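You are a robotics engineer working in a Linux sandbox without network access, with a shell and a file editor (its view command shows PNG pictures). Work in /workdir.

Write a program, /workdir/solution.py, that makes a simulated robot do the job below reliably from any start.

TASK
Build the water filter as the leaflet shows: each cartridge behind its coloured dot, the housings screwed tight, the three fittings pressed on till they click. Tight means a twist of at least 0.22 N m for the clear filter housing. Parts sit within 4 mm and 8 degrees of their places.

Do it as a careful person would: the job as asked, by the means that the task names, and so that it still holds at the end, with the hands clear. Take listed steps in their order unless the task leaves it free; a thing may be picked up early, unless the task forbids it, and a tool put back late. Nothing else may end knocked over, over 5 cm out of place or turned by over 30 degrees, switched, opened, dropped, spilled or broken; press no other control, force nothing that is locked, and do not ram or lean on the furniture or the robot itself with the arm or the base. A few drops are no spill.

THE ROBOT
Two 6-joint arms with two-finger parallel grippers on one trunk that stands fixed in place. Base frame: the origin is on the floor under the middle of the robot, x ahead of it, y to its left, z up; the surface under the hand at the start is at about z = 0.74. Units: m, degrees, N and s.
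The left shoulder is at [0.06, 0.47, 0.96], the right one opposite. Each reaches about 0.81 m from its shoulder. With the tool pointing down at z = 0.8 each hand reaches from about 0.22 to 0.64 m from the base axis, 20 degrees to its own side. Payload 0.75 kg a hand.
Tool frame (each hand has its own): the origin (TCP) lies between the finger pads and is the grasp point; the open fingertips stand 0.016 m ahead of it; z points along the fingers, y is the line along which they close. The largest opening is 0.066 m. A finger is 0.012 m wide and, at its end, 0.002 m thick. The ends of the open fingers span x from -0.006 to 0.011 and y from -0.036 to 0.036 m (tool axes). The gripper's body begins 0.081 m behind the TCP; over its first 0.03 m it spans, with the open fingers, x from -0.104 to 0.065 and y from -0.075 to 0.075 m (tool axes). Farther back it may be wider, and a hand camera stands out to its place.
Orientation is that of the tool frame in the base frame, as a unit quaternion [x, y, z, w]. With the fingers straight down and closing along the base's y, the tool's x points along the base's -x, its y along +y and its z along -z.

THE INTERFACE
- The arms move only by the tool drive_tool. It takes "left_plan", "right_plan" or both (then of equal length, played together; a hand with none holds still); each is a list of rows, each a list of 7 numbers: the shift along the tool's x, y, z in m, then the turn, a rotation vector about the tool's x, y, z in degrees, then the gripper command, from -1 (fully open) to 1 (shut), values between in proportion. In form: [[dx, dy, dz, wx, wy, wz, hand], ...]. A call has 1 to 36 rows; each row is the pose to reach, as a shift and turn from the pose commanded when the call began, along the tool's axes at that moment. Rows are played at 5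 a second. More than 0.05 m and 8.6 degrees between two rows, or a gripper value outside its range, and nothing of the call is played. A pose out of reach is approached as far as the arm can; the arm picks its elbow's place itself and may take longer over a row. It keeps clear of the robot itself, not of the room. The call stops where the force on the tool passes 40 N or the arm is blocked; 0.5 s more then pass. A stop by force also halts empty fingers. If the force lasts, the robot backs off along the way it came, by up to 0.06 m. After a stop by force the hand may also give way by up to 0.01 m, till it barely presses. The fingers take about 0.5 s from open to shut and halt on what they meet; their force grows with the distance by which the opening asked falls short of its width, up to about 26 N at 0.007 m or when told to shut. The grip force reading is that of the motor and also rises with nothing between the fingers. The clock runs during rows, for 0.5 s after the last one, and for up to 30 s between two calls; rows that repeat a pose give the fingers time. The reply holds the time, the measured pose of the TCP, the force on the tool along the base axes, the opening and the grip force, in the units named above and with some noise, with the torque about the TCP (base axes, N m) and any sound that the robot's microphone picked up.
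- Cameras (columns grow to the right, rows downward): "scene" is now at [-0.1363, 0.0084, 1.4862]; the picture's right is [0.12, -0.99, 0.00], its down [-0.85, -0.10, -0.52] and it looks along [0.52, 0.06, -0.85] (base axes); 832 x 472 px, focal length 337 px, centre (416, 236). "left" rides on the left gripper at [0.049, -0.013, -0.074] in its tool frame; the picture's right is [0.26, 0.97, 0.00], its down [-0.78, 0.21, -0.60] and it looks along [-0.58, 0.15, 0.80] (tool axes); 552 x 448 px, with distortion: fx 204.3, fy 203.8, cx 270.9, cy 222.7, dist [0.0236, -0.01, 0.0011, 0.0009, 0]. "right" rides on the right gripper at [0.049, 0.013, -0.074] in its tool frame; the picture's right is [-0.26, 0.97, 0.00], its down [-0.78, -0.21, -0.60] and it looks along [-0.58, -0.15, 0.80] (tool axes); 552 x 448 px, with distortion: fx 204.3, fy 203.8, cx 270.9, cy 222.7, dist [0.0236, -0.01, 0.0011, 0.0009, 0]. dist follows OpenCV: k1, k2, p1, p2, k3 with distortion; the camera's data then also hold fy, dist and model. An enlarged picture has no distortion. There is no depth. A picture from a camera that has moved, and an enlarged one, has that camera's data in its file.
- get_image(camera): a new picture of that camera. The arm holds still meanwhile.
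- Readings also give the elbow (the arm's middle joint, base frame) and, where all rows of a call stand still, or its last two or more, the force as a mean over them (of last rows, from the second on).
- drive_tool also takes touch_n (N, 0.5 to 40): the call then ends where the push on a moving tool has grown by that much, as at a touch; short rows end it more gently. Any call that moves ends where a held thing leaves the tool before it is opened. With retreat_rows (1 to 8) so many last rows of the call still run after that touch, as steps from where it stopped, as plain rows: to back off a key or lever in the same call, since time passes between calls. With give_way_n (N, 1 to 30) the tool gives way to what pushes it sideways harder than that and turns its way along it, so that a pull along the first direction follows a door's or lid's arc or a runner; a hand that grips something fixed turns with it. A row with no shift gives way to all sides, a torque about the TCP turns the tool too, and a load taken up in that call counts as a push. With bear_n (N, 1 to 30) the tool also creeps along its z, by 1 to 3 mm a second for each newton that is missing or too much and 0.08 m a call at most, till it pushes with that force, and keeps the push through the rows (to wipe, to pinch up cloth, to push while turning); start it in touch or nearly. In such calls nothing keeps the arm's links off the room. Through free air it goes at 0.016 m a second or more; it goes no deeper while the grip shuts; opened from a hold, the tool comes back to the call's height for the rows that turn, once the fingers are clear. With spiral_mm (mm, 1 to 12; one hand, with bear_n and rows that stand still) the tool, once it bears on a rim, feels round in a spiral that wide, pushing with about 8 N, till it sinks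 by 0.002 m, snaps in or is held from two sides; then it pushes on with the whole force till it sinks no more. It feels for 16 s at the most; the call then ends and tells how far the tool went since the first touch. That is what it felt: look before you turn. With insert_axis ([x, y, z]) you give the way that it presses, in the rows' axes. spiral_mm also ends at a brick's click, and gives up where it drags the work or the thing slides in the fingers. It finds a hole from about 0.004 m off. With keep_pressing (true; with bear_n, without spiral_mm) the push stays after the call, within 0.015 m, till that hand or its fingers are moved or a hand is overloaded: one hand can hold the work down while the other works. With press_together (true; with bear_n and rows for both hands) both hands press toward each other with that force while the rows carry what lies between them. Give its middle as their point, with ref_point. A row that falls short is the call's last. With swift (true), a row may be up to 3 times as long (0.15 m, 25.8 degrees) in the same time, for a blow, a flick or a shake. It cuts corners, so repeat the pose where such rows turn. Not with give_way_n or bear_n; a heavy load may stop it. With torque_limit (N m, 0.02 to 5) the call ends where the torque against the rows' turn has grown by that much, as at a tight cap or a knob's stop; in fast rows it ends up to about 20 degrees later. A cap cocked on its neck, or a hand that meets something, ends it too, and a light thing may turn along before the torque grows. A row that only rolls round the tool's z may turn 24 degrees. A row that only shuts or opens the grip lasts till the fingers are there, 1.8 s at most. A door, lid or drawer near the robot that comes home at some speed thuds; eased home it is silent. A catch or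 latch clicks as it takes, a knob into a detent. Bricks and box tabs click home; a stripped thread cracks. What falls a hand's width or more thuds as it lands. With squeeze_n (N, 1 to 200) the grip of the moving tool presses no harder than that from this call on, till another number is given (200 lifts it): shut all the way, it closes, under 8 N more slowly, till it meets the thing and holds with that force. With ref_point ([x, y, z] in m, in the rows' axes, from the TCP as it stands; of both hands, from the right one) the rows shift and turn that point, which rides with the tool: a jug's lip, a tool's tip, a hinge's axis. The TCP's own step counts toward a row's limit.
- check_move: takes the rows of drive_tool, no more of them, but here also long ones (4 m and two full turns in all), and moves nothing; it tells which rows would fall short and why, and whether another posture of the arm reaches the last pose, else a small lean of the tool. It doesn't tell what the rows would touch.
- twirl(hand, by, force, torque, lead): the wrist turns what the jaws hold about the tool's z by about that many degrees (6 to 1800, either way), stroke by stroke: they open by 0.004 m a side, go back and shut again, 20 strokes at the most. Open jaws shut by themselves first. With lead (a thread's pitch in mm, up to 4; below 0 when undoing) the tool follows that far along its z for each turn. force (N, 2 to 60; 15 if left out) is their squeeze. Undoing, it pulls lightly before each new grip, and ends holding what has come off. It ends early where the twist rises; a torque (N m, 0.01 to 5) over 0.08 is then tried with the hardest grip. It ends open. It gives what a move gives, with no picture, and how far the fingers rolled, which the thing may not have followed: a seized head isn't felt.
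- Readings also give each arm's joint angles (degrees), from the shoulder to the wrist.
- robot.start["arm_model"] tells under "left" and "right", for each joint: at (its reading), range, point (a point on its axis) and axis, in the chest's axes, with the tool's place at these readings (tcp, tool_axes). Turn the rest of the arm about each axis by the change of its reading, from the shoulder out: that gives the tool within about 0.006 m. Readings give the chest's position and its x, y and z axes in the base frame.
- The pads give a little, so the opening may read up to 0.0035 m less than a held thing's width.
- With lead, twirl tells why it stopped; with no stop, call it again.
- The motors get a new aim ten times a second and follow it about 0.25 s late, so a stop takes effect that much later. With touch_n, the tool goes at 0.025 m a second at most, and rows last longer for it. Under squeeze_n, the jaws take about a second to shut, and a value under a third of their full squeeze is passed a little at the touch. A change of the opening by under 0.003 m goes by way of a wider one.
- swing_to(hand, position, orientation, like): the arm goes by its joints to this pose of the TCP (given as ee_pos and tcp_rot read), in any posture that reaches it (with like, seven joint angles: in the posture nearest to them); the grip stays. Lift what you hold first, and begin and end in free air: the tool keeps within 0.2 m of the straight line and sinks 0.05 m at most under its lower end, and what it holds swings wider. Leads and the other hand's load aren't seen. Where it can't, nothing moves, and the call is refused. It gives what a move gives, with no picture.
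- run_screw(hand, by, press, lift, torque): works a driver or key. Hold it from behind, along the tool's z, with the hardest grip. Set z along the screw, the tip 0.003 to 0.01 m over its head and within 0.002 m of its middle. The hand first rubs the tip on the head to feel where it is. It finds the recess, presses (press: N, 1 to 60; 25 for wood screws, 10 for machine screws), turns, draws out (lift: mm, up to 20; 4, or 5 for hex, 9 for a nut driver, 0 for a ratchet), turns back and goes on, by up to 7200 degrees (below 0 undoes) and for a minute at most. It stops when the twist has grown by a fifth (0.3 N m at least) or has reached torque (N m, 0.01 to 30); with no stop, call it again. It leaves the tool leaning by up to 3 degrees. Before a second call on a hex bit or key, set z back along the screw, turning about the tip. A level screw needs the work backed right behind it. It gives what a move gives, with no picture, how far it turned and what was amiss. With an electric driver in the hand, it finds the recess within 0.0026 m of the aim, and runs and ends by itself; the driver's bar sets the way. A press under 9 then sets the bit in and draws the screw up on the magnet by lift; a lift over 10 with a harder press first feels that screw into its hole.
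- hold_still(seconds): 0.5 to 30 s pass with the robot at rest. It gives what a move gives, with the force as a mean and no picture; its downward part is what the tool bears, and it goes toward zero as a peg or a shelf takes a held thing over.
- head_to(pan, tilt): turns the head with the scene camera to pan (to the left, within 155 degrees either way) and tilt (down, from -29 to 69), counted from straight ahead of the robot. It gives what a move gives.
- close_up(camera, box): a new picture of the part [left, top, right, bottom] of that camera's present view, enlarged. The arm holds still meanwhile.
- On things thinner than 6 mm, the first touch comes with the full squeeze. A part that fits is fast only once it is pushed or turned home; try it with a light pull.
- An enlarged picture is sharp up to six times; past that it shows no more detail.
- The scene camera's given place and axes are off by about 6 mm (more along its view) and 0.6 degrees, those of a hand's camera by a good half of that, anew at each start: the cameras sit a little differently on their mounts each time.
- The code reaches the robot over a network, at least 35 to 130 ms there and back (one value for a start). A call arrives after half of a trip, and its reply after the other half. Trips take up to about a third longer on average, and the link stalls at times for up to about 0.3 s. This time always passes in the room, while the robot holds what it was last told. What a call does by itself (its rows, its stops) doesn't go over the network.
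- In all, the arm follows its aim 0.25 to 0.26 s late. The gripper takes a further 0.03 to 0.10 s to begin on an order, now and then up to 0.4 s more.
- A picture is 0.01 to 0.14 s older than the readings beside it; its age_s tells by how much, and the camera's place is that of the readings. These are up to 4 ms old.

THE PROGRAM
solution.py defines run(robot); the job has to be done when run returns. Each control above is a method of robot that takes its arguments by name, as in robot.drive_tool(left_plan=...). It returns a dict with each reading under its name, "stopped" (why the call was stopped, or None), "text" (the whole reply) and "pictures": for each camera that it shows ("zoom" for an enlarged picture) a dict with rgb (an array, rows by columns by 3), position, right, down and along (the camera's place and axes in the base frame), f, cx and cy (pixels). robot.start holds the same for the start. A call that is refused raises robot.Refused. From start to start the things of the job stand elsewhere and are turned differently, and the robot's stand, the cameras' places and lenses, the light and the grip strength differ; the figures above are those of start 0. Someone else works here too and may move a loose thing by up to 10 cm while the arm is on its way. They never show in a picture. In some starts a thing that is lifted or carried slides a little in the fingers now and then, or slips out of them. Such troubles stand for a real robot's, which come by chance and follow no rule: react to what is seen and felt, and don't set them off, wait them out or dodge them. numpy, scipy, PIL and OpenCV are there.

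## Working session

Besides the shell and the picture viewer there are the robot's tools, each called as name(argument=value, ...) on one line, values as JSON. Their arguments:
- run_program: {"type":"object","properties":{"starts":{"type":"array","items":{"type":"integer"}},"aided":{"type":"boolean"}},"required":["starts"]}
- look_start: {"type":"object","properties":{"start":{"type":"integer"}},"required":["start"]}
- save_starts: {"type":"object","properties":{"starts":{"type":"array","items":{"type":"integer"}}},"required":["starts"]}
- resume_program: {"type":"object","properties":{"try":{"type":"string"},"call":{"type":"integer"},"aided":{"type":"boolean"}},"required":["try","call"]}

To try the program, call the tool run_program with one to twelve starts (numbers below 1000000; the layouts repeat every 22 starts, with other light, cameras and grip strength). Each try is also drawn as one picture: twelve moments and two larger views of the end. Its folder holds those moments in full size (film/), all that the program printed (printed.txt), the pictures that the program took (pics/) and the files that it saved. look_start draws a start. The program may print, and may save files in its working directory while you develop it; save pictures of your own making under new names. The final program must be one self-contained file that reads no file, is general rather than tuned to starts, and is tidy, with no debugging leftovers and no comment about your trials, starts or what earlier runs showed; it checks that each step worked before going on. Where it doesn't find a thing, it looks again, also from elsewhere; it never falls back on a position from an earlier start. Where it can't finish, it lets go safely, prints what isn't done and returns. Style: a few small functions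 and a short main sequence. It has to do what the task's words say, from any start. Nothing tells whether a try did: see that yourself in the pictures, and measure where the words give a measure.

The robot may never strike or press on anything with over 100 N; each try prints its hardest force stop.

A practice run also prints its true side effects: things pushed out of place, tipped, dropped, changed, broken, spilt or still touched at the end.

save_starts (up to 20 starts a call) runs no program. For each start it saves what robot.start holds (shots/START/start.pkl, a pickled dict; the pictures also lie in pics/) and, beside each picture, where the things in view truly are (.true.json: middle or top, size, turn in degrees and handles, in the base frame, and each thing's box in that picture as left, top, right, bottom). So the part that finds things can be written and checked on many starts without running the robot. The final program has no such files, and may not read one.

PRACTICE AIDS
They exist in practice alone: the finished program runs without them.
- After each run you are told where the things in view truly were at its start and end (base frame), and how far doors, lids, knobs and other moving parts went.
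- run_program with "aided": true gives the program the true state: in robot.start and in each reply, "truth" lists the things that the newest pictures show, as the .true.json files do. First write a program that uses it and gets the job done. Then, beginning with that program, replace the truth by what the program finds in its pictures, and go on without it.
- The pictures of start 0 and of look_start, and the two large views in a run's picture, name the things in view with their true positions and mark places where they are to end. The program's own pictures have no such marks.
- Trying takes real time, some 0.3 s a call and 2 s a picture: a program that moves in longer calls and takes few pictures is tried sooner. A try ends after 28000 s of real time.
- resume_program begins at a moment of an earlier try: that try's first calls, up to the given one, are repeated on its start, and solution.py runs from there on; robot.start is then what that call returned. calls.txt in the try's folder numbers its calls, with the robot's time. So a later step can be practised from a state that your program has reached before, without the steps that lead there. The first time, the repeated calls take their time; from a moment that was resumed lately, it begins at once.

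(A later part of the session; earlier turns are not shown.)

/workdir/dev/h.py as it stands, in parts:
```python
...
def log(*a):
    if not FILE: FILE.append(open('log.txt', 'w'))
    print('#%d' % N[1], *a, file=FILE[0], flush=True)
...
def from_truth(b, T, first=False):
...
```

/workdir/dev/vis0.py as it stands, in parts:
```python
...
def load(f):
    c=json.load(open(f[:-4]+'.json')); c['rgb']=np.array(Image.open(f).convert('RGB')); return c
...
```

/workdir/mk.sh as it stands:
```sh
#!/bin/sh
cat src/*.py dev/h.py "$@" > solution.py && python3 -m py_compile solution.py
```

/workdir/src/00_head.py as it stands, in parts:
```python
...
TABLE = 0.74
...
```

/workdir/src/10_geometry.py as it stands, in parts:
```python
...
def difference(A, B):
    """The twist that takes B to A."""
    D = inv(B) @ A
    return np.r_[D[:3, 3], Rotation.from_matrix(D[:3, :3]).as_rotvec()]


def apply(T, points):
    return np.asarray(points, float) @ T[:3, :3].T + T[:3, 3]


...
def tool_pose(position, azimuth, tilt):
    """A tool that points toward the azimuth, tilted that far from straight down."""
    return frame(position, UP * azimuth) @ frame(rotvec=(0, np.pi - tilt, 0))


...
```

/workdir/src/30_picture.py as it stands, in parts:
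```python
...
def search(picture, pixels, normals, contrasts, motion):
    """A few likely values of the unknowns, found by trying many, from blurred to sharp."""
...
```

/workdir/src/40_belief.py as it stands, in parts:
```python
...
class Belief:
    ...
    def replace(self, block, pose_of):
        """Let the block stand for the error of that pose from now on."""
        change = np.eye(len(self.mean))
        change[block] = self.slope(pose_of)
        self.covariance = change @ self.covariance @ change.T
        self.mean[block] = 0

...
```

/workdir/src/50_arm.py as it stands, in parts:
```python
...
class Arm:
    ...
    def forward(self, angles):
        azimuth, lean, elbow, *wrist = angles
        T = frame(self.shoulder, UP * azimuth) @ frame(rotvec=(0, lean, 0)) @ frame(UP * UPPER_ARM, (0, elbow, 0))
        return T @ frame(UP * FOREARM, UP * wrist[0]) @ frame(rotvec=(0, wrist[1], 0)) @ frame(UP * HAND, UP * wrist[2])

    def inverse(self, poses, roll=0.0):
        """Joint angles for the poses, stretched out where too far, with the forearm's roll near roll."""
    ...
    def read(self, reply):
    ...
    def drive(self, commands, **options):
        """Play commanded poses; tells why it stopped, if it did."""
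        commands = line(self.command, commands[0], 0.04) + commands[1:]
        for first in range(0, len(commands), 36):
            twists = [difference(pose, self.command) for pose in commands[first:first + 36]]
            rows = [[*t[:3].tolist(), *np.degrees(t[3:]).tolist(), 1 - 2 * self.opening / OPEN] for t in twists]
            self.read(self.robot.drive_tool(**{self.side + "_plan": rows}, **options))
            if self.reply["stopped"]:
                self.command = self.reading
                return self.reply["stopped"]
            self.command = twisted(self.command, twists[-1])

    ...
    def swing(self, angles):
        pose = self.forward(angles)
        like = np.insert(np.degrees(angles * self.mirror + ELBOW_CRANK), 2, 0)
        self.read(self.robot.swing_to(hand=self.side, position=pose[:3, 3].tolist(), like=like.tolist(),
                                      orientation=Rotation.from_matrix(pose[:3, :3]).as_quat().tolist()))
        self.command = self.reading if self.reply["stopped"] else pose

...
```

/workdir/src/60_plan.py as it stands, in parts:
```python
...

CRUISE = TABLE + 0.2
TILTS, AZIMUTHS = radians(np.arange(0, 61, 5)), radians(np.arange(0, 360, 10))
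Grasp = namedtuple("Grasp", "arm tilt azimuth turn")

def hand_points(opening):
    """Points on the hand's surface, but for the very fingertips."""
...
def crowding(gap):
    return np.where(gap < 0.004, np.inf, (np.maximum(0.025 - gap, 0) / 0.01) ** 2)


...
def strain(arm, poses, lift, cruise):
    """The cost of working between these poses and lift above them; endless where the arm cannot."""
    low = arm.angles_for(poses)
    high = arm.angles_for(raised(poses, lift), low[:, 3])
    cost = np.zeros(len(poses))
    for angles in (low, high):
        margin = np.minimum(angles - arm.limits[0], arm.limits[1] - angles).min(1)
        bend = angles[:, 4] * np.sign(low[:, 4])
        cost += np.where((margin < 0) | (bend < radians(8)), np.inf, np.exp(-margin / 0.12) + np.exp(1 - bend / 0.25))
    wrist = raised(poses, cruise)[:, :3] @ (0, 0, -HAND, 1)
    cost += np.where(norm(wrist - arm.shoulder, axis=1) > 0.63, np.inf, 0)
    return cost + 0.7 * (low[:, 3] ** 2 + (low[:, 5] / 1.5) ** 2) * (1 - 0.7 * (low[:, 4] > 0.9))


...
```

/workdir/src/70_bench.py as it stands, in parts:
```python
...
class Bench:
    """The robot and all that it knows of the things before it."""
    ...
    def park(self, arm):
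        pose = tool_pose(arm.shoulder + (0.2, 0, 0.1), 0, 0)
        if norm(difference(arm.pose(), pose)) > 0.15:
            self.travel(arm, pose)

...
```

```bash
cd /workdir; cut -c1-230 runs/010_start7/log.txt | head -120
```

```text
#13   fit1 left fingers OK q0.70 chi1.5 [-4.6  3.3  6.3 -0.1 -0.1  0. ] sd [0.2 0.1 0.6 0.3 0.3 0.3]
#16   fit2 left fingers OK q0.74 chi1.1 [ 0.4 -0.1 -0.6  0.   0.   0.1] sd [0.1 0.1 0.3 0.3 0.2 0.2]
#17   fit3 left base OK q0.41 chi1.1 [-1.3 -9.8  4.7 -1.  -1.  -2. ] sd [0.4 0.3 0.5 0.2 0.2 0.1]
#19   fit4 left base OK q0.41 chi0.6 [-1.2 -1.1 -0.1 -0.2  0.1 -0.1] sd [0.2 0.1 0.2 0.1 0.2 0.1]
#19 offsets [ 0.48  0.5  -0.63  0.07  1.42 -1.31] mount [-2.1 -0.5 -7.5  0.1  0.  -0.1]
#28   fit5 right fingers OK q0.65 chi0.9 [-1.9 -1.1  4.2 -0.1 -0.   0.1] sd [0.2 0.1 0.5 0.3 0.3 0.3]
#31   fit6 right fingers OK q0.64 chi0.7 [ 0.2 -0.  -0.3 -0.   0.   0. ] sd [0.1 0.1 0.3 0.3 0.3 0.2]
#32   fit7 right base OK q0.31 chi1.1 [-2.7  8.6  5.3  0.9 -0.9  1.3] sd [0.5 0.4 0.7 0.2 0.3 0.1]
#34   fit8 right base OK q0.39 chi1.2 [-0.2  1.  -1.1  0.4  0.1  0.1] sd [0.2 0.1 0.3 0.1 0.2 0.1]
#34 offsets [-0.48  0.7  -0.76 -0.22  1.3   0.74] mount [ 0.7  0.8 -4.3 -0.  -0.  -0.2]
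#38 PLAN ring 4.433600588362481 right [ 15.  70. 260.] [0.25 0.13 0.74]
#42   fit9 right ring OK q0.40 chi1.2 [ 1.9 -0.1 -1.   0.3  0.3 -0.1] sd [0.1 0.  0.1 0.2 0.2 0.6]
#43     drive_tool ["right hand out of reach, approached as far as the arm can: row 2 (row 2: the arm would meet the robot's body; short by 0.009 m and 0.0 degrees)"]
#45     drive_tool ["right hand out of reach, approached as far as the arm can: row 2 (row 2: the arm would meet the robot's body; short by 0.004 m and 0.0 degrees)"]
#46     drive_tool ["right hand out of reach, approached as far as the arm can: row 2 (row 2: the arm would meet the robot's body; short by 0.008 m and 0.0 degrees)"]
#48     drive_tool ["right hand out of reach, approached as far as the arm can: row 1 (row 1: the arm would meet the robot's body; short by 0.022 m and 3.0 degrees)"]
#49     drive_tool ["right hand out of reach, approached as far as the arm can: row 2 (row 2: the arm would meet the robot's body; short by 0.009 m and 1.0 degrees)"]
#50     drive_tool ["right hand out of reach, approached as far as the arm can: row 2 (row 2: the arm would meet the robot's body; short by 0.008 m and 0.0 degrees)"]
#51     drive_tool ["right hand out of reach, approached as far as the arm can: row 2 (row 2: the arm would meet the robot's body; short by 0.008 m and 1.0 degrees)"]
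#52   fit10 right ring OK q0.38 chi0.4 [ 0.  -0.4  0.   0.1  0.1 -0. ] sd [0.1 0.  0.1 0.2 0.2 0.6]
#53     drive_tool ["right hand out of reach, approached as far as the arm can: row 1 (row 1: the arm would meet the robot's body; short by 0.008 m and 0.0 degrees)"]
#55     drive_tool ["right hand out of reach, approached as far as the arm can: row 2 (row 2: the arm would meet the robot's body; short by 0.008 m and 1.0 degrees)"]
#56     drive_tool ["right hand out of reach, approached as far as the arm can: row 2 (row 2: the arm would meet the robot's body; short by 0.009 m and 0.0 degrees)"]
#57     drive_tool ["right hand out of reach, approached as far as the arm can: row 2 (row 2: the arm would meet the robot's body; short by 0.009 m and 0.0 degrees)"]
#59     drive_tool ["right hand out of reach, approached as far as the arm can: row 1 (row 1: the arm would meet the robot's body; short by 0.012 m and 2.0 degrees)"]
#61     drive_tool ["right hand out of reach, approached as far as the arm can: row 2 (row 2: the arm would meet the robot's body; short by 0.003 m and 1.0 degrees)"]
#62     drive_tool ["right hand out of reach, approached as far as the arm can: row 4 (row 4: the arm would meet the robot's body; short by 0.005 m and 1.0 degrees)"]
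```

```bash
cd /workdir; cat > dev/e7.py <<'EOF'
def run(robot):
    b = Bench(robot); from_truth(b, robot.start['truth'], True)
    for a in b.arms: b.park(a)
    a = b.arms[1]; first = True
    for y in (0.05, -0.2):
      for az, tilt in ((0, 0), (90, 0), (45, 0), (150, 0), (45, 30), (90, 30), (135, 30)):
        a.swing(a.inverse([tool_pose((0.35, y, 1.0), radians(az), radians(tilt))])[0]); out = []
        for z in (0.755, 0.79, 0.83):
            xs = np.arange(0.34, 0.1, -0.008)
            P = [tool_pose((x, y, z), radians(az), radians(tilt)) for x in xs]
            rows = [[*t[:3].tolist(), *np.degrees(t[3:]).tolist(), -1] for t in (difference(p, a.command) for p in P)]
            r = robot.check_move(right_plan=rows)
            if first: print(r['text'][:600], list(r)); first = False
            import re
            m = re.search(r'rows? (\d+)', r['text']); out.append((round(xs[int(m.group(1)) - 1], 3), 'body' in r['text']) if m else None)
            if m and out[-1][1]:
                pts = apply(P[int(m.group(1)) - 1], hand_points(0.066)); out.append([round(pts[pts[:, 2] < h, 0].min(), 3) for h in (0.76, 0.8, 0.85, 0.9) if (pts[:, 2] < h).any()])
        print(y, az, tilt, str(out).replace('np.float64', ''))
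EOF
./mk.sh dev/e7.py
```

```text
(no output)
```

run_program(starts=[7], aided=true)

```text
start 7: the program ran to its end; ended at 38 s after 62 calls; force stops 0; side effects: none; picture: runs/011_start7/film.png
truly, at the start (base frame, m): water filter base middle [0.448, -0.006, 0.767], turned -89.0 degrees; orange sealing ring middle [0.359, 0.241, 0.743], turned -2.0 degrees; white cartridge middle [0.443, 0.187, 0.79], turned -123.0 degrees; blue end piece middle [0.234, -0.005, 0.746], turned -7.0 degrees; orange sealing ring middle [0.267, 0.266, 0.743], turned 5.0 degrees; black cartridge middle [0.374, 0.171, 0.79], turned 74.0 degrees; blue end piece middle [0.251, 0.047, 0.746], turned 82.0 degrees; orange sealing ring middle [0.247, 0.126, 0.743], turned 80.0 degrees; green cartridge middle [0.434, 0.28, 0.79], turned 124.0 degrees; blue end piece middle [0.342, -0.019, 0.746], turned 84.0 degrees; clear filter housing middle [0.476, -0.197, 0.802], turned 89.0 degrees; clear filter housing middle [0.45, -0.297, 0.802], turned 78.0 degrees; clear filter housing middle [0.308, -0.089, 0.802], turned 106.0 degrees; grey inlet elbow middle [0.381, -0.292, 0.755], turned -151.0 degrees; red flow knob middle [0.313, -0.283, 0.75], turned -115.0 degrees; swan neck spout middle [0.26, -0.223, 0.81], turned -95.0 degrees
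truly, at the end (base frame, m): water filter base middle [0.448, -0.006, 0.767], turned -89.0 degrees; orange sealing ring middle [0.359, 0.241, 0.743], turned -2.0 degrees; white cartridge middle [0.443, 0.187, 0.79], turned -123.0 degrees; blue end piece middle [0.234, -0.005, 0.746], turned -7.0 degrees; orange sealing ring middle [0.267, 0.266, 0.743], turned 5.0 degrees; black cartridge middle [0.374, 0.171, 0.79], turned 74.0 degrees; blue end piece middle [0.251, 0.047, 0.746], turned 82.0 degrees; orange sealing ring middle [0.247, 0.126, 0.743], turned 80.0 degrees; green cartridge middle [0.434, 0.28, 0.79], turned 124.0 degrees; blue end piece middle [0.342, -0.019, 0.746], turned 84.0 degrees; clear filter housing middle [0.476, -0.197, 0.802], turned 89.0 degrees; clear filter housing middle [0.45, -0.297, 0.802], turned 78.0 degrees; clear filter housing middle [0.308, -0.089, 0.802], turned 106.0 degrees; grey inlet elbow middle [0.381, -0.292, 0.755], turned -151.0 degrees; red flow knob middle [0.313, -0.283, 0.75], turned -115.0 degrees; swan neck spout middle [0.26, -0.223, 0.81], turned -95.0 degrees
right hand would fall short: row 14, 15, 16, 17, 18, 19, 20, 21, 22, 23, 24, 25, 26, 27, 28, 29, 30 (row 14: the arm would meet the robot's body; short by 0.005 m and 0.0 degrees; no clear posture reaches the last pose from here) ['stopped', 'text', 'right hand would fall short', 'truth', 'pictures']
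0.05 0 0 [((0.236), True), [(0.227), (0.215), (0.171), (0.171)], ((0.196), True), [(0.184), (0.172), (0.131)], ((0.188), True), [(0.173), (0.123)]]
0.05 90 0 [((0.244), True), [(0.205), (0.177), (0.169), (0.169)], ((0.228), True), [(0.182), (0.155), (0.153)], ((0.212), True), [(0.159), (0.139)]]
0.05 45 0 [((0.236), True), [(0.202), (0.174), (0.158), (0.158)], ((0.228), True), [(0.187), (0.16), (0.15)], ((0.212), True), [(0.164), (0.142)]]
0.05 150 0 [((0.228), True), [(0.205), (0.174), (0.125), (0.125)], ((0.22), True), [(0.189), (0.159), (0.117)], ((0.196), True), [(0.158), (0.131)]]
0.05 45 30 [((0.268), True), [(0.226), (0.175), (0.154), (0.153)], ((0.252), True), [(0.199), (0.149), (0.138)], ((0.22), True), [(0.156), (0.112)]]
0.05 90 30 [((0.244), True), [(0.198), (0.171), (0.169), (0.169)], ((0.228), True), [(0.175), (0.153), (0.153)], ((0.22), True), [(0.16), (0.145)]]
0.05 135 30 [((0.212), True), [(0.179), (0.169), (0.163), (0.159)], ((0.212), True), [(0.176), (0.166), (0.163)], ((0.204), True), [(0.168), (0.155)]]
-0.2 0 0 [((0.236), True), [(0.227), (0.215), (0.171), (0.171)], ((0.196), True), [(0.184), (0.172), (0.131)], ((0.188), True), [(0.173), (0.123)]]
-0.2 90 0 [((0.244), True), [(0.205), (0.177), (0.169), (0.169)], ((0.228), True), [(0.182), (0.155), (0.153)], ((0.212), True), [(0.159), (0.139)]]
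-0.2 45 0 [((0.236), True), [(0.202), (0.174), (0.158), (0.158)], ((0.228), True), [(0.187), (0.16), (0.15)], ((0.212), True), [(0.164), (0.142)]]
-0.2 150 0 [((0.228), True), [(0.205), (0.174), (0.125), (0.125)], ((0.22), True), [(0.189), (0.159), (0.117)], ((0.196), True), [(0.158), (0.131)]]
-0.2 45 30 [((0.34), False), ((0.34), False), ((0.22), True), [(0.156), (0.112)]]
-0.2 90 30 [((0.244), True), [(0.198), (0.171), (0.169), (0.169)], ((0.228), True), [(0.175), (0.153), (0.153)], ((0.22), True), [(0.16), (0.145)]]
-0.2 135 30 [((0.212), True), [(0.179), (0.169), (0.163), (0.159)], ((0.212), True), [(0.176), (0.166), (0.163)], ((0.204), True), [(0.168), (0.155)]]
```

```bash
cd /workdir; python3 - <<'EOF'
s=open('src/60_plan.py').read()
s=s.replace('''    cost += np.where(norm(wrist - arm.shoulder, axis=1) > 0.63, np.inf, 0)
''','''    cost += np.where(norm(wrist - arm.shoulder, axis=1) > 0.63, np.inf, 0)
    cost += crowding(poses[:, :3] @ (0, 0, -0.07, 1) @ (1, 0, 0.4) - TRUNK_FRONT)
''').replace("CRUISE = TABLE + 0.2\n","CRUISE = TABLE + 0.2\nTRUNK_FRONT = 0.585\n")
open('src/60_plan.py','w').write(s)
s=open('src/50_arm.py').read()
s=s.replace('''            if self.reply["stopped"]:
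                self.command = self.reading
                return self.reply["stopped"]
''','''            if self.reply["stopped"] or "out of reach" in self.reply["text"]:
                self.command = self.reading
                return self.reply["stopped"] or "out of reach"
''')
open('src/50_arm.py','w').write(s)
EOF
./mk.sh dev/e6.py
```

```text
(no output)
```

run_program(starts=[7], aided=true)

```text
start 7: the program ran to its end; ended at 298 s after 275 calls; force stops 1, the hardest at 41 N; side effects: none; picture: runs/012_start7/film.png
truly, at the start (base frame, m): water filter base middle [0.448, -0.006, 0.767], turned -89.0 degrees; orange sealing ring middle [0.359, 0.241, 0.743], turned -2.0 degrees; white cartridge middle [0.443, 0.187, 0.79], turned -123.0 degrees; blue end piece middle [0.234, -0.005, 0.746], turned -7.0 degrees; orange sealing ring middle [0.267, 0.266, 0.743], turned 5.0 degrees; black cartridge middle [0.374, 0.171, 0.79], turned 74.0 degrees; blue end piece middle [0.251, 0.047, 0.746], turned 82.0 degrees; orange sealing ring middle [0.247, 0.126, 0.743], turned 80.0 degrees; green cartridge middle [0.434, 0.28, 0.79], turned 124.0 degrees; blue end piece middle [0.342, -0.019, 0.746], turned 84.0 degrees; clear filter housing middle [0.476, -0.197, 0.802], turned 89.0 degrees; clear filter housing middle [0.45, -0.297, 0.802], turned 78.0 degrees; clear filter housing middle [0.308, -0.089, 0.802], turned 106.0 degrees; grey inlet elbow middle [0.381, -0.292, 0.755], turned -151.0 degrees; red flow knob middle [0.313, -0.283, 0.75], turned -115.0 degrees; swan neck spout middle [0.26, -0.223, 0.81], turned -95.0 degrees
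truly, at the end (base frame, m): water filter base middle [0.448, -0.006, 0.767], turned -89.0 degrees; orange sealing ring middle [0.359, 0.241, 0.743], turned -2.0 degrees; white cartridge middle [0.443, 0.187, 0.79], turned -123.0 degrees; blue end piece middle [0.234, -0.005, 0.746], turned -7.0 degrees; orange sealing ring middle [0.47, -0.089, 0.771], turned 119.0 degrees; black cartridge middle [0.374, 0.171, 0.79], turned 74.0 degrees; blue end piece middle [0.471, -0.089, 0.884], turned -67.0 degrees; orange sealing ring middle [0.247, 0.126, 0.743], turned 80.0 degrees; green cartridge middle [0.471, -0.089, 0.834], turned -165.0 degrees; blue end piece middle [0.342, -0.019, 0.746], turned 84.0 degrees; clear filter housing middle [0.471, -0.089, 0.842], turned 94.0 degrees; clear filter housing middle [0.45, -0.297, 0.802], turned 78.0 degrees; clear filter housing middle [0.308, -0.089, 0.802], turned 106.0 degrees; grey inlet elbow middle [0.381, -0.292, 0.755], turned -151.0 degrees; red flow knob middle [0.313, -0.283, 0.75], turned -115.0 degrees; swan neck spout middle [0.26, -0.223, 0.81], turned -95.0 degrees
```

```bash
cd /workdir; cut -c1-200 runs/012_start7/log.txt | sed 's/ sd .*//' | tail -n +11 | head -120
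```

```text
#38 PLAN ring 6.901834009536119 left [ 30. 200. 110.] [0.27 0.27 0.74]
#42   fit9 left ring OK q0.36 chi1.1 [-0.7  0.3 -1.   0.2 -0.6  0. ]
#44   fit10 left ring OK q0.30 chi0.4 [ 0.3 -0.   0.2 -0.   0.1 -0. ]
#52   fit11 left ring OK q0.29 chi3.6 [ 0.6 -1.   2.1  1.2  1.2  0. ]
#53 picked t61 [270.9 265.5 785.7] F [1.9, -0.9, -2.6] M [-0.03, -0.03, 0.03] w 0.0565 []
#53 in hand [ 4.7  0.1 13.1]
#57   fit12 left ring OK q0.26 chi0.4 [0.4 0.1 0.1 0.1 0.  0. ]
#58   fit13 left base OK q0.32 chi1.0 [ 0.5  1.9 -0.3  0.1 -0.3 -0.1]
#64   fit14 left base OK q0.30 chi1.3 [-0.   0.4 -0.8 -0.   0.   0.1]
#65   fit15 left ring OK q0.26 chi0.1 [ 0.  0. -0. -0. -0.  0.]
#74 miss [-2.5 -1.1 22.4 -0.1  0.6  0.1]
#75   truth [('orange se', [0.359, 0.241, 0.743], -2.0, 0), ('orange se', [0.473, -0.091, 0.794], 117.0, 0), ('orange se', [0.247, 0.126, 0.743], 80.0, 0)]
#76 down 0.015 [-4.2 -0.9 21.  -0.2  1.1 -0.2] [0.1 0.3 0.5]
#77   truth [('orange se', [0.359, 0.241, 0.743], -2.0, 0), ('orange se', [0.473, -0.093, 0.793], 116.0, 1), ('orange se', [0.247, 0.126, 0.743], 80.0, 0)]
#80   fit16 left ring BAD q0.02 chi2.3 [-2.   1.4  1.   0.2  0.2 -0. ]
#84   truth [('water fil', [0.448, -0.006, 0.767], -89.0, 0), ('orange se', [0.359, 0.241, 0.743], -2.0, 0), ('orange se', [0.473, -0.093, 0.781], 117.0, 20), ('orange se', [0.247, 0.126, 0.743], 80.0
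#85 PLAN green cartridge 3.247552329901584 left [ 35. 240.  70.] [0.43 0.28 0.74]
#89   fit17 left green cartridge OK q0.36 chi2.0 [ 1.7 -3.6  2.4 -0.2 -0.  -0. ]
#93   fit18 left green cartridge OK q0.37 chi0.5 [-0.2 -0.6 -0.3 -0.1  0.1 -0. ]
#102   fit19 left green cartridge OK q0.32 chi1.4 [ 0.3  0.5 -1.2  0.1  0.  -0. ]
#103 picked t113 [436.4 286.9 860.5] F [0.6, 0.3, -2.7] M [0.0, -0.1, 0.06] w 0.0338 []
#103 in hand [ 3.7 -0.2 13.3]
#107   fit20 left green cartridge OK q0.35 chi1.4 [-0.8  1.2 -0.2  1.   0.7 -0. ]
#108   fit21 left base OK q0.42 chi0.6 [ 0.2  1.  -0.1  0.2  0.  -0.1]
#116   fit22 left base OK q0.42 chi0.4 [ 0.2 -0.  -0.3  0.   0.   0. ]
#117   fit23 left green cartridge OK q0.38 chi0.4 [-0.1  0.1  0.1  0.1  0.1 -0. ]
#126 miss [ 0.4  0.6 16.7  0.2 -0.1  0.2]
#127   truth [('green car', [0.472, -0.091, 0.849], -166.0, 1)]
#128 down 0.012 [-0.3  2.2 16.   0.5 -0.   0.2] [ 0.6 -0.5  0. ]
#129 down 0.009 [-0.   1.3 10.4  0.2 -0.1  0.1] [ 0.9 -0.7  2.6]
#130 down 0.006 [-0.9  1.2 10.3  0.2  0.2  0.2] [ 1.8 -4.1  0.9]
#131 down 0.003 [-1.5  3.1 10.2  0.7  0.3  0. ] [-0.1  0.8  2.3]
#132   truth [('green car', [0.473, -0.091, 0.843], -166.0, 2)]
#135   fit24 left green cartridge OK q0.33 chi2.0 [ 1.  -2.2  1.3 -0.2 -0.1  0. ]
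#141   truth [('water fil', [0.448, -0.006, 0.767], -89.0, 0), ('green car', [0.471, -0.089, 0.834], -166.0, 0)]
#142 PLAN end piece 6.737573710306841 right [  20.  190. -150.] [0.25 0.05 0.74]
#146   fit25 right end piece OK q0.52 chi1.0 [ 1.8  0.1 -1.2 -0.4 -0.1 -0.1]
#148   fit26 right end piece OK q0.61 chi0.6 [-0.5  0.  -0.2 -0.2 -0.1 -0. ]
#152   fit27 right end piece OK q0.76 chi0.6 [ 1.  -0.1 -0.   0.  -0.   0. ]
#153 picked t167 [250.7  46.  777.3] F [0.5, 2.3, -2.2] M [0.09, -0.01, -0.03] w 0.0266 []
#153 in hand [ 3.   0.  10.9]
#157   fit28 right end piece OK q0.72 chi0.2 [ 0.1  0.1 -0.  -0.2 -0.3  0. ]
#158   fit29 right green cartridge OK q0.28 chi2.0 [ 0.7  2.2  1.7 -0.1  0.5 -0. ]
#162   fit30 right green cartridge OK q0.26 chi0.9 [-0.4 -0.1  0.4 -0.   0.3  0. ]
#163   fit31 right end piece OK q0.66 chi0.2 [ 0.  -0.   0.   0.  -0.1  0. ]
#172 miss [ 0.8 -0.2  9.1  0.  -0.  -0.1]
#173   truth [('blue end ', [0.234, -0.005, 0.746], -7.0, 0), ('blue end ', [0.468, -0.091, 0.895], -68.0, 2), ('blue end ', [0.342, -0.019, 0.746], 84.0, 0)]
#174 down 0.006 [-0.3 -0.5  6.5 -0.1 -0.   0.2] [ 0.5 -0.4  1. ]
#175 down 0.003 [ 1.   0.2  3.  -0.2 -0.1 -0.1] [-1.   0.3  0.3]
#176 down 0.0 [-0.1  0.   0.8 -0.2 -0.1 -0.1] [-0.6 -0.9  0.5]
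#177 down -0.003 [ 0.4  1.1 -1.4 -0.2  0.2  0.2] [0.7 0.4 0.3]
#178   truth [('blue end ', [0.234, -0.005, 0.746], -7.0, 0), ('blue end ', [0.469, -0.09, 0.885], -68.0, 2), ('blue end ', [0.342, -0.019, 0.746], 84.0, 0)]
#181   fit32 right end piece OK q0.47 chi0.9 [ 0.   0.6 -0.9  0.1 -0.1 -0. ]
#185   truth [('water fil', [0.448, -0.006, 0.767], -89.0, 0), ('blue end ', [0.234, -0.005, 0.746], -7.0, 0), ('blue end ', [0.471, -0.089, 0.884], -68.0, 0), ('blue end ', [0.342, -0.019, 0.746], 84
#186 PLAN housing 1.5125182396750172 right [10. 30. 10.] [ 0.48 -0.2   0.74]
#190   fit33 right housing OK q0.44 chi1.8 [ 0.8  0.3 -1.3  0.7 -0.   0. ]
#192   fit34 right housing OK q0.46 chi0.4 [ 0.1  0.   0.1  0.1 -0.  -0. ]
#196   fit35 right housing OK q0.46 chi0.6 [-0.1  0.  -0.5  0.   0.2  0. ]
#197 picked t212 [ 477.7 -197.1  880.9] F [1.4, 0.6, -3.2] M [0.08, -0.04, 0.01] w 0.0536 []
#197 in hand [ 3.1 -0.  11. ]
#203   fit36 right housing OK q0.41 chi0.3 [ 0.  -0.3 -0.  -0.1  0.   0. ]
#204   fit37 right base OK q0.36 chi0.3 [-0.3 -0.5 -0.  -0.1  0.1  0.1]
#214   fit38 right base OK q0.41 chi0.4 [ 0.1  0.2  0.4  0.1 -0.   0.1]
#215   fit39 right housing OK q0.37 chi0.8 [ 0.  -0.1 -0.3 -0.   0.   0. ]
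#224 miss [ 0.1  1.1 12.8  0.2  0.1 -0. ]
#225   truth [('clear fil', [0.47, -0.089, 0.851], 98.0, 0), ('clear fil', [0.45, -0.297, 0.802], 78.0, 0), ('clear fil', [0.308, -0.089, 0.802], 106.0, 0)]
#226 down 0.009 [ 1.1  0.1 12.3 -0.  -0.   0.3] [0.2 0.3 7.4]
#227 down 0.006 [ 2.2 -1.7 11.5 -0.4 -0.3  0.2] [ 1.7  2.3 10.9]
#228 down 0.003 [ 3.6 -3.7 11.  -0.8 -0.7 -0.1] [ 0.1  1.6 12.7]
#229   truth [('clear fil', [0.471, -0.087, 0.849], 98.0, 1), ('clear fil', [0.45, -0.297, 0.802], 78.0, 0), ('clear fil', [0.308, -0.089, 0.802], 106.0, 0)]
#232   fit40 right housing BAD q0.14 chi2.0 [ 2.   1.8 -0.2 -0.  -0.3 -0. ]
#236   truth [('water fil', [0.448, -0.006, 0.767], -89.0, 0), ('clear fil', [0.475, -0.091, 0.848], 98.0, 7), ('clear fil', [0.45, -0.297, 0.802], 78.0, 0), ('clear fil', [0.308, -0.089, 0.802], 106.
#256 MARK
#257     twirl ['stopped: the force on the tool passed its limit at 41 N (the readings are from after the stop); the commanded pose is now the measured one', 'fingers rolled: 0.0', 'strokes: 0']
#257 twirl t276 [ 490.9 -101.6  911.3] F [4.2, 1.7, 3.0] M [-0.13, 0.04, -0.01] w 0.0624 ['stops so far: 1, the hardest at 41 N', 'stopped: the force on the tool passed its limit at 41 N (the readings
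#258   truth [('water fil', [0.448, -0.006, 0.767], -89.0, 0), ('clear fil', [0.487, -0.103, 0.842], 98.0, 20), ('clear fil', [0.45, -0.297, 0.802], 78.0, 0), ('clear fil', [0.308, -0.089, 0.802], 106
#259     twirl ['fingers rolled: 0.0', 'strokes: 0', 'stopped: the jaws are shut, and hold nothing']
#259 twirl t279 [489.1 -99.1 923.6] F [-2.1, -2.2, -0.1] M [0.04, -0.07, 0.01] w 0.0 ['stops so far: 1, the hardest at 41 N', 'fingers rolled: 0.0', 'strokes: 0', 'stopped: the jaws are shut, and hold
#260   truth [('water fil', [0.448, -0.006, 0.767], -89.0, 0), ('clear fil', [0.489, -0.103, 0.842], 93.0, 19), ('clear fil', [0.45, -0.297, 0.802], 78.0, 0), ('clear fil', [0.308, -0.089, 0.802], 106
#261     twirl ['fingers rolled: 0.0', 'strokes: 0', 'stopped: the jaws are shut, and hold nothing']
#261 twirl t282 [489.1 -99.  923.6] F [-1.3, -1.9, 1.2] M [0.04, -0.02, 0.01] w 0.0 ['stops so far: 1, the hardest at 41 N', 'fingers rolled: 0.0', 'strokes: 0', 'stopped: the jaws are shut, and hold 
#262   truth [('water fil', [0.448, -0.006, 0.767], -89.0, 0), ('clear fil', [0.489, -0.103, 0.842], 93.0, 19), ('clear fil', [0.45, -0.297, 0.802], 78.0, 0), ('clear fil', [0.308, -0.089, 0.802], 106
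#263     twirl ['fingers rolled: 0.0', 'strokes: 0', 'stopped: the jaws are shut, and hold nothing']
#263 twirl t284 [489.1 -98.9 923.5] F [-1.1, -1.9, 2.5] M [0.07, -0.04, 0.03] w 0.0 ['stops so far: 1, the hardest at 41 N', 'fingers rolled: 0.0', 'strokes: 0', 'stopped: the jaws are shut, and hold 
#264   truth [('water fil', [0.448, -0.006, 0.767], -89.0, 0), ('clear fil', [0.489, -0.103, 0.842], 93.0, 19), ('clear fil', [0.45, -0.297, 0.802], 78.0, 0), ('clear fil', [0.308, -0.089, 0.802], 106
#265     twirl ['fingers rolled: 0.0', 'strokes: 0', 'stopped: the jaws are shut, and hold nothing']
#265 twirl t286 [489.1 -98.9 923.5] F [-0.9, -2.1, 1.8] M [0.02, -0.04, -0.02] w 0.0 ['stops so far: 1, the hardest at 41 N', 'fingers rolled: 0.0', 'strokes: 0', 'stopped: the jaws are shut, and hold
#266   truth [('water fil', [0.448, -0.006, 0.767], -89.0, 0), ('clear fil', [0.489, -0.103, 0.842], 93.0, 18), ('clear fil', [0.45, -0.297, 0.802], 78.0, 0), ('clear fil', [0.308, -0.089, 0.802], 106
#267     twirl ['fingers rolled: 0.0', 'strokes: 0', 'stopped: the jaws are shut, and hold nothing']
#267 twirl t288 [489.1 -98.8 923.4] F [-1.9, -0.8, 2.3] M [0.0, -0.02, 0.02] w 0.0 ['stops so far: 1, the hardest at 41 N', 'fingers rolled: 0.0', 'strokes: 0', 'stopped: the jaws are shut, and hold n
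#268   truth [('water fil', [0.448, -0.006, 0.767], -89.0, 0), ('clear fil', [0.489, -0.104, 0.842], 93.0, 18), ('clear fil', [0.45, -0.297, 0.802], 78.0, 0), ('clear fil', [0.308, -0.089, 0.802], 106
#269     twirl ['fingers rolled: 0.0', 'strokes: 0', 'stopped: the jaws are shut, and hold nothing']
#269 twirl t291 [489.1 -98.8 923.4] F [-1.2, -2.2, 2.2] M [0.02, 0.02, 0.05] w 0.0 ['stops so far: 1, the hardest at 41 N', 'fingers rolled: 0.0', 'strokes: 0', 'stopped: the jaws are shut, and hold n
#270   truth [('water fil', [0.448, -0.006, 0.767], -89.0, 0), ('clear fil', [0.489, -0.104, 0.842], 93.0, 18), ('clear fil', [0.45, -0.297, 0.802], 78.0, 0), ('clear fil', [0.308, -0.089, 0.802], 106
#271     twirl ['fingers rolled: 0.0', 'strokes: 0', 'stopped: the jaws are shut, and hold nothing']
#271 twirl t293 [489.1 -98.7 923.4] F [-0.9, -1.1, 2.6] M [0.05, -0.02, 0.01] w 0.0 ['stops so far: 1, the hardest at 41 N', 'fingers rolled: 0.0', 'strokes: 0', 'stopped: the jaws are shut, and hold 
#272   truth [('water fil', [0.448, -0.006, 0.767], -89.0, 0), ('clear fil', [0.489, -0.104, 0.842], 93.0, 18), ('clear fil', [0.45, -0.297, 0.802], 78.0, 0), ('clear fil', [0.308, -0.089, 0.802], 106
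```

```bash
cd /workdir; python3 - <<'EOF'
import pickle,numpy as np
np.set_printoptions(precision=2,suppress=True,linewidth=170,formatter={'float':lambda v:'%5.2f'%v})
F,M=pickle.load(open('runs/012_start7/log.pkl','rb'))
for m in M:
    if 55<=m['call']<=76 or 108<m['call']<128:
        d=np.degrees
        print(m['call'],m['n'],'want',d(m['want']-m['a0'])[:5],'got',d(m['a1']-m['a0'])[:5],'lead',d(m['cmd']-m['a1'])[:5],np.round(m['miss']*1000).astype(int))
    if m['call'] in(76,126): print(np.degrees(m['a1']))
EOF
```

```text
56 4 want [-0.18  8.04  1.16  1.12 -18.41] got [-0.05  8.76  0.27  0.58 -17.57] lead [-0.29 -0.81 -0.12  0.49 -0.65] [ 0  1 -4]
59 1 want [-0.15 -1.11  1.76  1.04 -1.31] got [-0.20  0.19  1.11  1.20 -0.66] lead [-0.20 -3.07  0.81  0.17 -1.06] [ -2   2 -12]
60 2 want [ 0.05 -1.29  0.62 -0.17 -0.63] got [ 0.12 -1.29  1.35 -0.31 -1.30] lead [ 0.07 -2.57 -0.09 -0.01 -0.22] [ 0  1 -4]
61 1 want [-0.07  0.00 -0.74  0.14  0.67] got [-0.13 -0.14 -0.44  0.34  0.88] lead [-0.16 -1.51 -0.65  0.03 -0.20] [-1  1 -1]
62 1 want [ 0.06  0.14 -0.31 -0.20 -0.20] got [ 0.08  0.03  0.05 -0.38 -0.82] lead [ 0.08 -0.61 -0.92  0.11  0.19] [ 0 -1  0]
63 2 want [-0.01  0.82 -0.05  0.24 -0.41] got [-0.02  0.90 -0.02  0.54 -0.31] lead [-0.04 -0.74 -0.36 -0.20 -0.24] [ 0  1 -1]
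66 1 want [ 0.04  0.10  0.34 -0.28 -0.66] got [-0.04  0.04  1.21 -0.23 -1.20] lead [ 0.17 -0.66 -0.74 -0.15  0.32] [-2  1 -4]
67 1 want [ 0.08  0.07 -0.89 -0.05  0.56] got [ 0.01  0.04 -1.22 -0.02  0.64] lead [ 0.21 -0.66 -0.49 -0.17 -0.21] [ 0 -1  2]
68 1 want [ 0.07  0.03  0.32 -0.04 -0.09] got [ 0.02 -0.00 -0.14 -0.08  0.12] lead [ 0.24 -1.59 -0.00 -0.09 -0.39] [ 0 -1  3]
69 1 want [ 0.05  0.03  0.46  0.04 -0.20] got [ 0.02  0.18  0.07 -0.01  0.03] lead [ 0.25 -1.77  0.26 -0.06 -0.56] [ 0 -1  1]
70 1 want [ 0.03 -0.14  0.38  0.05 -0.22] got [-0.02 -0.66  1.92  0.07 -1.27] lead [ 0.09 -2.05 -1.39 -0.10  0.55] [-2  1 -2]
71 1 want [ 0.05  0.53 -1.56 -0.03  1.06] got [ 0.09  0.39 -1.58 -0.25  0.98] lead [ 0.20 -0.53 -0.63  0.10 -0.09] [ 0 -1  2]
72 1 want [-0.04  0.14  0.01  0.22  0.09] got [-0.09  0.35 -0.30  0.05  0.18] lead [-0.13 -0.78 -0.35  0.08 -0.21] [-1 -1 -1]
73 1 want [ 0.05 -0.21  0.30  0.17 -0.08] got [ 0.02 -0.38  0.79  0.21 -0.42] lead [ 0.24 -2.03 -1.14 -0.01  0.16] [ 0  0 -1]
74 1 want [ 0.03  0.18 -0.50 -0.05  0.35] got [ 0.08  0.25 -1.31 -0.05  0.51] lead [-0.00 -0.80 -0.18 -0.15 -0.35] [ 2 -2  4]
76 3 want [-0.05  0.19  0.86  0.03 -0.48] got [ 0.00  0.07  0.31 -0.10 -0.98] lead [-0.19 -0.66 -0.42  0.06  0.20] [ 2 -3  6]
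[-55.22 76.16 24.29  5.38 47.79 -5.58]
109 1 want [ 0.12  1.14 -2.69  0.06  2.57] got [ 0.01  1.03 -2.17  0.10  2.02] lead [ 0.22 -0.75 -0.78  0.03  0.18] [-1 -1 -1]
110 1 want [ 0.11  0.11 -0.52 -0.04  0.55] got [-0.02  0.10 -0.47  0.14  0.46] lead [ 0.32 -0.77 -0.67 -0.14  0.10] [-1 -1  0]
111 1 want [ 0.13  0.01 -0.05 -0.18  0.09] got [ 0.22 -0.01 -0.37 -0.05  0.58] lead [ 0.19 -1.41 -0.33 -0.22 -0.42] [1 1 2]
112 1 want [-0.09  0.01  0.33 -0.13 -0.50] got [-0.04  0.04  2.00 -0.12 -1.41] lead [-0.19 -1.45 -1.21 -0.19  0.18] [ -1   3 -10]
113 2 want [-0.05 -0.03 -1.66 -0.01  0.91] got [-0.14 -0.11 -1.53 -0.00  1.00] lead [-0.09 -1.34 -0.59 -0.09 -0.34] [-1  0  0]
114 1 want [ 0.09  0.08 -0.13 -0.01 -0.10] got [ 0.30 -0.05  0.06 -0.54 -0.37] lead [ 0.02 -0.65 -0.75  0.45 -0.03] [1 0 1]
115 2 want [-0.21  0.38  1.04  0.59 -1.21] got [-0.19  0.32  0.52  0.70 -0.92] lead [-0.14 -0.62  0.15 -0.08 -0.60] [1 0 4]
118 2 want [ 0.01  0.45  0.35 -0.17 -0.36] got [-0.01  0.38  0.88 -0.03 -1.12] lead [-0.01 -0.57 -0.54 -0.34  0.25] [ 0  0 -1]
119 1 want [ 0.02  0.07 -0.53 -0.14  0.75] got [ 0.00  0.27 -0.72 -0.04  0.69] lead [-0.01 -0.79 -0.48 -0.40 -0.24] [ 0  0 -1]
120 1 want [ 0.02 -0.20  0.19 -0.10  0.06] got [ 0.04  0.04  0.10 -0.28 -0.25] lead [-0.05 -2.32 -0.28 -0.19  0.05] [ 0 -1 -2]
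121 1 want [-0.03 -0.24  0.09  0.18  0.31] got [-0.01  0.03  0.12  0.06  0.55] lead [-0.04 -2.52 -0.33  0.07 -0.29] [-1  1 -4]
122 1 want [-0.02 -0.27 -0.02  0.12 -0.25] got [-0.02 -0.03 -0.21  0.05 -0.04] lead [-0.02 -2.68 -0.24  0.10 -0.51] [ 0  0 -2]
123 1 want [ 0.00 -0.24  0.19  0.07 -0.21] got [-0.01 -0.22  0.60  0.24 -0.94] lead [-0.02 -2.63 -0.73 -0.10  0.29] [ 1  0 -2]
124 1 want [ 0.01 -0.03 -0.41 -0.18  0.73] got [ 0.04 -0.13  0.22 -0.71  0.18] lead [-0.05 -1.58 -1.24  0.29  0.35] [-1  0 -2]
125 1 want [-0.03  0.10 -0.63  0.53  0.55] got [-0.06 -0.04 -0.64  0.49  0.57] lead [ 0.00 -0.60 -1.03  0.02  0.17] [0 0 2]
126 1 want [ 0.03  0.14  0.02  0.05 -0.02] got [ 0.02  0.02 -0.01 -0.02 -0.01] lead [-0.02 -0.52 -0.81  0.07 -0.02] [0 0 2]
[-54.62 65.31 29.94  2.81 49.70 -4.57]
```

```bash
cd /workdir; cat > dev/e8.py <<'EOF'
def run(robot):
    b = Bench(robot); a = b.arms[0]; np.set_printoptions(formatter={'float': lambda v: '%5.2f' % v})
    b.arms[1].swing(b.arms[1].inverse([tool_pose((0.26, -0.47, 1.06), 0, 0)])[0])
    q0 = radians([-55, 52, 25, 5, 55, -5]); a.swing(q0 - radians([0, 3, 0, 0, 0, 0])); a.swing(q0)
    def say(tag, q):
        T = a.forward(a.angles); W = np.r_[T[:3, :3].T @ a.force, T[:3, :3].T @ a.reply['left_moment']]
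        J = np.array([difference(a.forward(a.angles + e * 1e-5), T) * 1e5 for e in np.eye(6)])
        print(tag, 'q', np.degrees(a.angles - q0)[:5], 'lead', np.degrees(q - a.angles)[:5], 'tau', (-J @ W)[[1, 2, 4]])
    say('swing', q0)
    def go(d, n=1, tag=''):
        q = q0 + radians([0, d[0], d[1], 0, d[2], 0]); a.drive([a.forward(q)] * n); say('%s n%d' % (d, n), q)
    for i in range(3): go((0, 0, 0), 3)
    for d in ((-2, 0, 0), (-2, 0, 0), (0, 0, 0), (0, 0, 0), (-2, 0, 0), (0, 0, 0), (0, 1, 0), (0, 1, 0), (0, 2, 0), (0, 0, 0), (0, -1, 0), (0, -1, 0), (0, 0, 0)): go(d, 3)
    for k in range(1, 9): go((0, 0.25 * k, 0), 3)
    for d in ((0, 0, 0), (-2, 0, 0), (0, 0, 0), (0, 1, 0), (0, 1.25, 0), (0, 1.5, 0), (0, 1.75, 0), (0, 0, 0), (0, -1, 0)):
        q = q0 + radians([0, d[0], d[1], 0, d[2], 0]); a.swing(q); say('swing %s' % (d,), q)
EOF
./mk.sh dev/e8.py
```

```text
(no output)
```

run_program(starts=[7])

```text
start 7: the program ran to its end; ended at 41 s after 36 calls; force stops 0; side effects: none; picture: runs/013_start7/film.png
truly, at the start (base frame, m): water filter base middle [0.448, -0.006, 0.767], turned -89.0 degrees; orange sealing ring middle [0.359, 0.241, 0.743], turned -2.0 degrees; white cartridge middle [0.443, 0.187, 0.79], turned -123.0 degrees; blue end piece middle [0.234, -0.005, 0.746], turned -7.0 degrees; orange sealing ring middle [0.267, 0.266, 0.743], turned 5.0 degrees; black cartridge middle [0.374, 0.171, 0.79], turned 74.0 degrees; blue end piece middle [0.251, 0.047, 0.746], turned 82.0 degrees; orange sealing ring middle [0.247, 0.126, 0.743], turned 80.0 degrees; green cartridge middle [0.434, 0.28, 0.79], turned 124.0 degrees; blue end piece middle [0.342, -0.019, 0.746], turned 84.0 degrees; clear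 filter housing middle [0.476, -0.197, 0.802], turned 89.0 degrees; clear filter housing middle [0.45, -0.297, 0.802], turned 78.0 degrees; clear filter housing middle [0.308, -0.089, 0.802], turned 106.0 degrees; grey inlet elbow middle [0.381, -0.292, 0.755], turned -151.0 degrees; red flow knob middle [0.313, -0.283, 0.75], turned -115.0 degrees; swan neck spout middle [0.26, -0.223, 0.81], turned -95.0 degrees
truly, at the end (base frame, m): water filter base middle [0.448, -0.006, 0.767], turned -89.0 degrees; orange sealing ring middle [0.359, 0.241, 0.743], turned -2.0 degrees; white cartridge middle [0.443, 0.187, 0.79], turned -123.0 degrees; blue end piece middle [0.234, -0.005, 0.746], turned -7.0 degrees; orange sealing ring middle [0.267, 0.266, 0.743], turned 5.0 degrees; black cartridge middle [0.374, 0.171, 0.79], turned 74.0 degrees; blue end piece middle [0.251, 0.047, 0.746], turned 82.0 degrees; orange sealing ring middle [0.247, 0.126, 0.743], turned 80.0 degrees; green cartridge middle [0.434, 0.28, 0.79], turned 124.0 degrees; blue end piece middle [0.342, -0.019, 0.746], turned 84.0 degrees; clear filter housing middle [0.476, -0.197, 0.802], turned 89.0 degrees; clear filter housing middle [0.45, -0.297, 0.802], turned 78.0 degrees; clear filter housing middle [0.308, -0.089, 0.802], turned 106.0 degrees; grey inlet elbow middle [0.381, -0.292, 0.755], turned -151.0 degrees; red flow knob middle [0.313, -0.283, 0.75], turned -115.0 degrees; swan neck spout middle [0.26, -0.223, 0.81], turned -95.0 degrees
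41] lead [ 0.05 -0.10 -1.79 -0.39  0.41] tau [-0.09 -0.14 -0.10]
(0, 2, 0) n3 q [-0.04  0.17  3.34  0.46 -0.60] lead [ 0.04 -0.17 -1.34 -0.46  0.60] tau [ 0.95  0.68  0.24]
(0, 0, 0) n3 q [-0.02  0.87  0.05  0.01  0.57] lead [ 0.02 -0.87 -0.05 -0.01 -0.57] tau [ 0.23 -0.12 -0.27]
(0, -1, 0) n3 q [-0.04  0.67  0.14  0.07 -0.16] lead [ 0.04 -0.67 -1.14 -0.07  0.16] tau [-0.30 -0.81 -0.75]
(0, -1, 0) n3 q [-0.04  0.72  0.00  0.07 -0.08] lead [ 0.04 -0.72 -1.00 -0.07  0.08] tau [-0.29 -1.08 -1.04]
(0, 0, 0) n3 q [-0.03  0.78  0.38 -0.08 -0.00] lead [ 0.03 -0.78 -0.38  0.08  0.00] tau [ 1.02  0.94  0.52]
(0, 0.25, 0) n3 q [-0.05  0.86  1.56  0.07 -0.35] lead [ 0.05 -0.86 -1.31 -0.07  0.35] tau [-0.34 -0.54 -0.39]
(0, 0.5, 0) n3 q [-0.01  0.86  1.81 -0.06 -0.50] lead [ 0.01 -0.86 -1.31  0.06  0.50] tau [ 0.36  0.88  0.74]
(0, 0.75, 0) n3 q [-0.01  0.81  1.25 -0.06  0.25] lead [ 0.01 -0.81 -0.50  0.06 -0.25] tau [-0.68 -1.10 -0.83]
(0, 1.0, 0) n3 q [-0.04  0.75  1.43  0.05 -0.11] lead [ 0.04 -0.75 -0.43 -0.05  0.11] tau [ 0.50  0.66  0.45]
(0, 1.25, 0) n3 q [ 0.03  0.88  1.15 -0.22  0.67] lead [-0.03 -0.88  0.10  0.22 -0.67] tau [-0.90 -1.41 -1.06]
(0, 1.5, 0) n3 q [ 0.00  0.97  1.02 -0.12  0.45] lead [-0.00 -0.97  0.48  0.12 -0.45] tau [ 0.23  0.28  0.19]
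(0, 1.75, 0) n3 q [-0.03  1.07  1.29 -0.08  0.52] lead [ 0.03 -1.07  0.46  0.08 -0.52] tau [ 0.55 -0.05 -0.30]
(0, 2.0, 0) n3 q [ 0.00  0.99  2.28 -0.17  0.00] lead [-0.00 -0.99 -0.28  0.17 -0.00] tau [ 0.99  1.07  0.65]
swing (0, 0, 0) q [ 0.01  1.06  1.22 -0.22  0.12] lead [-0.01 -1.06 -1.22  0.22 -0.12] tau [-0.92 -1.02 -0.68]
swing (-2, 0, 0) q [ 0.03  0.70  0.34 -0.31  0.44] lead [-0.03 -2.70 -0.34  0.31 -0.44] tau [-0.65  0.04  0.41]
swing (0, 0, 0) q [-0.03  0.48  1.38 -0.10 -0.60] lead [ 0.03 -0.48 -1.38  0.10  0.60] tau [ 0.68  0.75  0.45]
swing (0, 1, 0) q [-0.06  0.60  1.52 -0.06 -0.10] lead [ 0.06 -0.60 -0.52  0.06  0.10] tau [ 1.04  0.83  0.38]
swing (0, 1.25, 0) q [ 0.01  0.55  1.72 -0.24  0.36] lead [-0.01 -0.55 -0.47  0.24 -0.36] tau [-0.58 -1.36 -1.17]
swing (0, 1.5, 0) q [-0.02  0.68  2.42 -0.15 -0.26] lead [ 0.02 -0.68 -0.92  0.15  0.26] tau [ 0.66  0.94  0.69]
swing (0, 1.75, 0) q [-0.04  0.66  2.61  0.13  0.09] lead [ 0.04 -0.66 -0.86 -0.13 -0.09] tau [-0.82 -1.25 -0.92]
swing (0, 0, 0) q [-0.02  0.55  1.20  0.01  0.03] lead [ 0.02 -0.55 -1.20 -0.01 -0.03] tau [-0.44 -0.89 -0.80]
swing (0, -1, 0) q [-0.01  0.58 -0.24 -0.02  0.27] lead [ 0.01 -0.58 -0.76  0.02 -0.27] tau [-0.59 -1.20 -1.05]
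```

```bash
cd /workdir; head -13 runs/013_start7/printed.txt | cut -c1-130
```

```text
swing q [ 0.07  0.12  0.99  0.12 -0.29] lead [-0.07 -0.12 -0.99 -0.12  0.29] tau [-0.34 -0.69 -0.58]
(0, 0, 0) n3 q [ 0.01  0.27  1.13  0.29 -0.26] lead [-0.01 -0.27 -1.13 -0.29  0.26] tau [-0.93 -1.32 -0.95]
(0, 0, 0) n3 q [ 0.01  0.30  1.07  0.30 -0.23] lead [-0.01 -0.30 -1.07 -0.30  0.23] tau [ 0.22 -0.69 -0.83]
(0, 0, 0) n3 q [-0.00  0.33  1.05  0.30 -0.23] lead [ 0.00 -0.33 -1.05 -0.30  0.23] tau [-0.68 -1.18 -0.94]
(-2, 0, 0) n3 q [-0.01 -0.09  1.23  0.37 -0.24] lead [ 0.01 -1.91 -1.23 -0.37  0.24] tau [ 0.75  1.61  1.35]
(-2, 0, 0) n3 q [-0.02 -0.08  1.13  0.37 -0.15] lead [ 0.02 -1.92 -1.13 -0.37  0.15] tau [-0.05  1.13  1.24]
(0, 0, 0) n3 q [-0.02 -0.13  1.85  0.17 -0.61] lead [ 0.02  0.13 -1.85 -0.17  0.61] tau [ 0.78  0.50  0.13]
(0, 0, 0) n3 q [-0.02 -0.18  2.00  0.19 -0.71] lead [ 0.02  0.18 -2.00 -0.19  0.71] tau [ 0.70  0.49  0.15]
(-2, 0, 0) n3 q [ 0.01 -0.73  2.42  0.10 -0.92] lead [-0.01 -1.27 -2.42 -0.10  0.92] tau [-0.22  0.42  0.58]
(0, 0, 0) n3 q [-0.03 -0.26  2.14  0.19 -0.49] lead [ 0.03  0.26 -2.14 -0.19  0.49] tau [ 0.15 -0.53 -0.66]
(0, 1, 0) n3 q [-0.04  0.08  2.79  0.38 -0.38] lead [ 0.04 -0.08 -1.79 -0.38  0.38] tau [-0.71 -1.02 -0.75]
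(0, 1, 0) n3 q [-0.05  0.10  2.79  0.39 -0.41] lead [ 0.05 -0.10 -1.79 -0.39  0.41] tau [-0.09 -0.14 -0.10]
(0, 2, 0) n3 q [-0.04  0.17  3.34  0.46 -0.60] lead [ 0.04 -0.17 -1.34 -0.46  0.60] tau [ 0.95  0.68  0.24]
```

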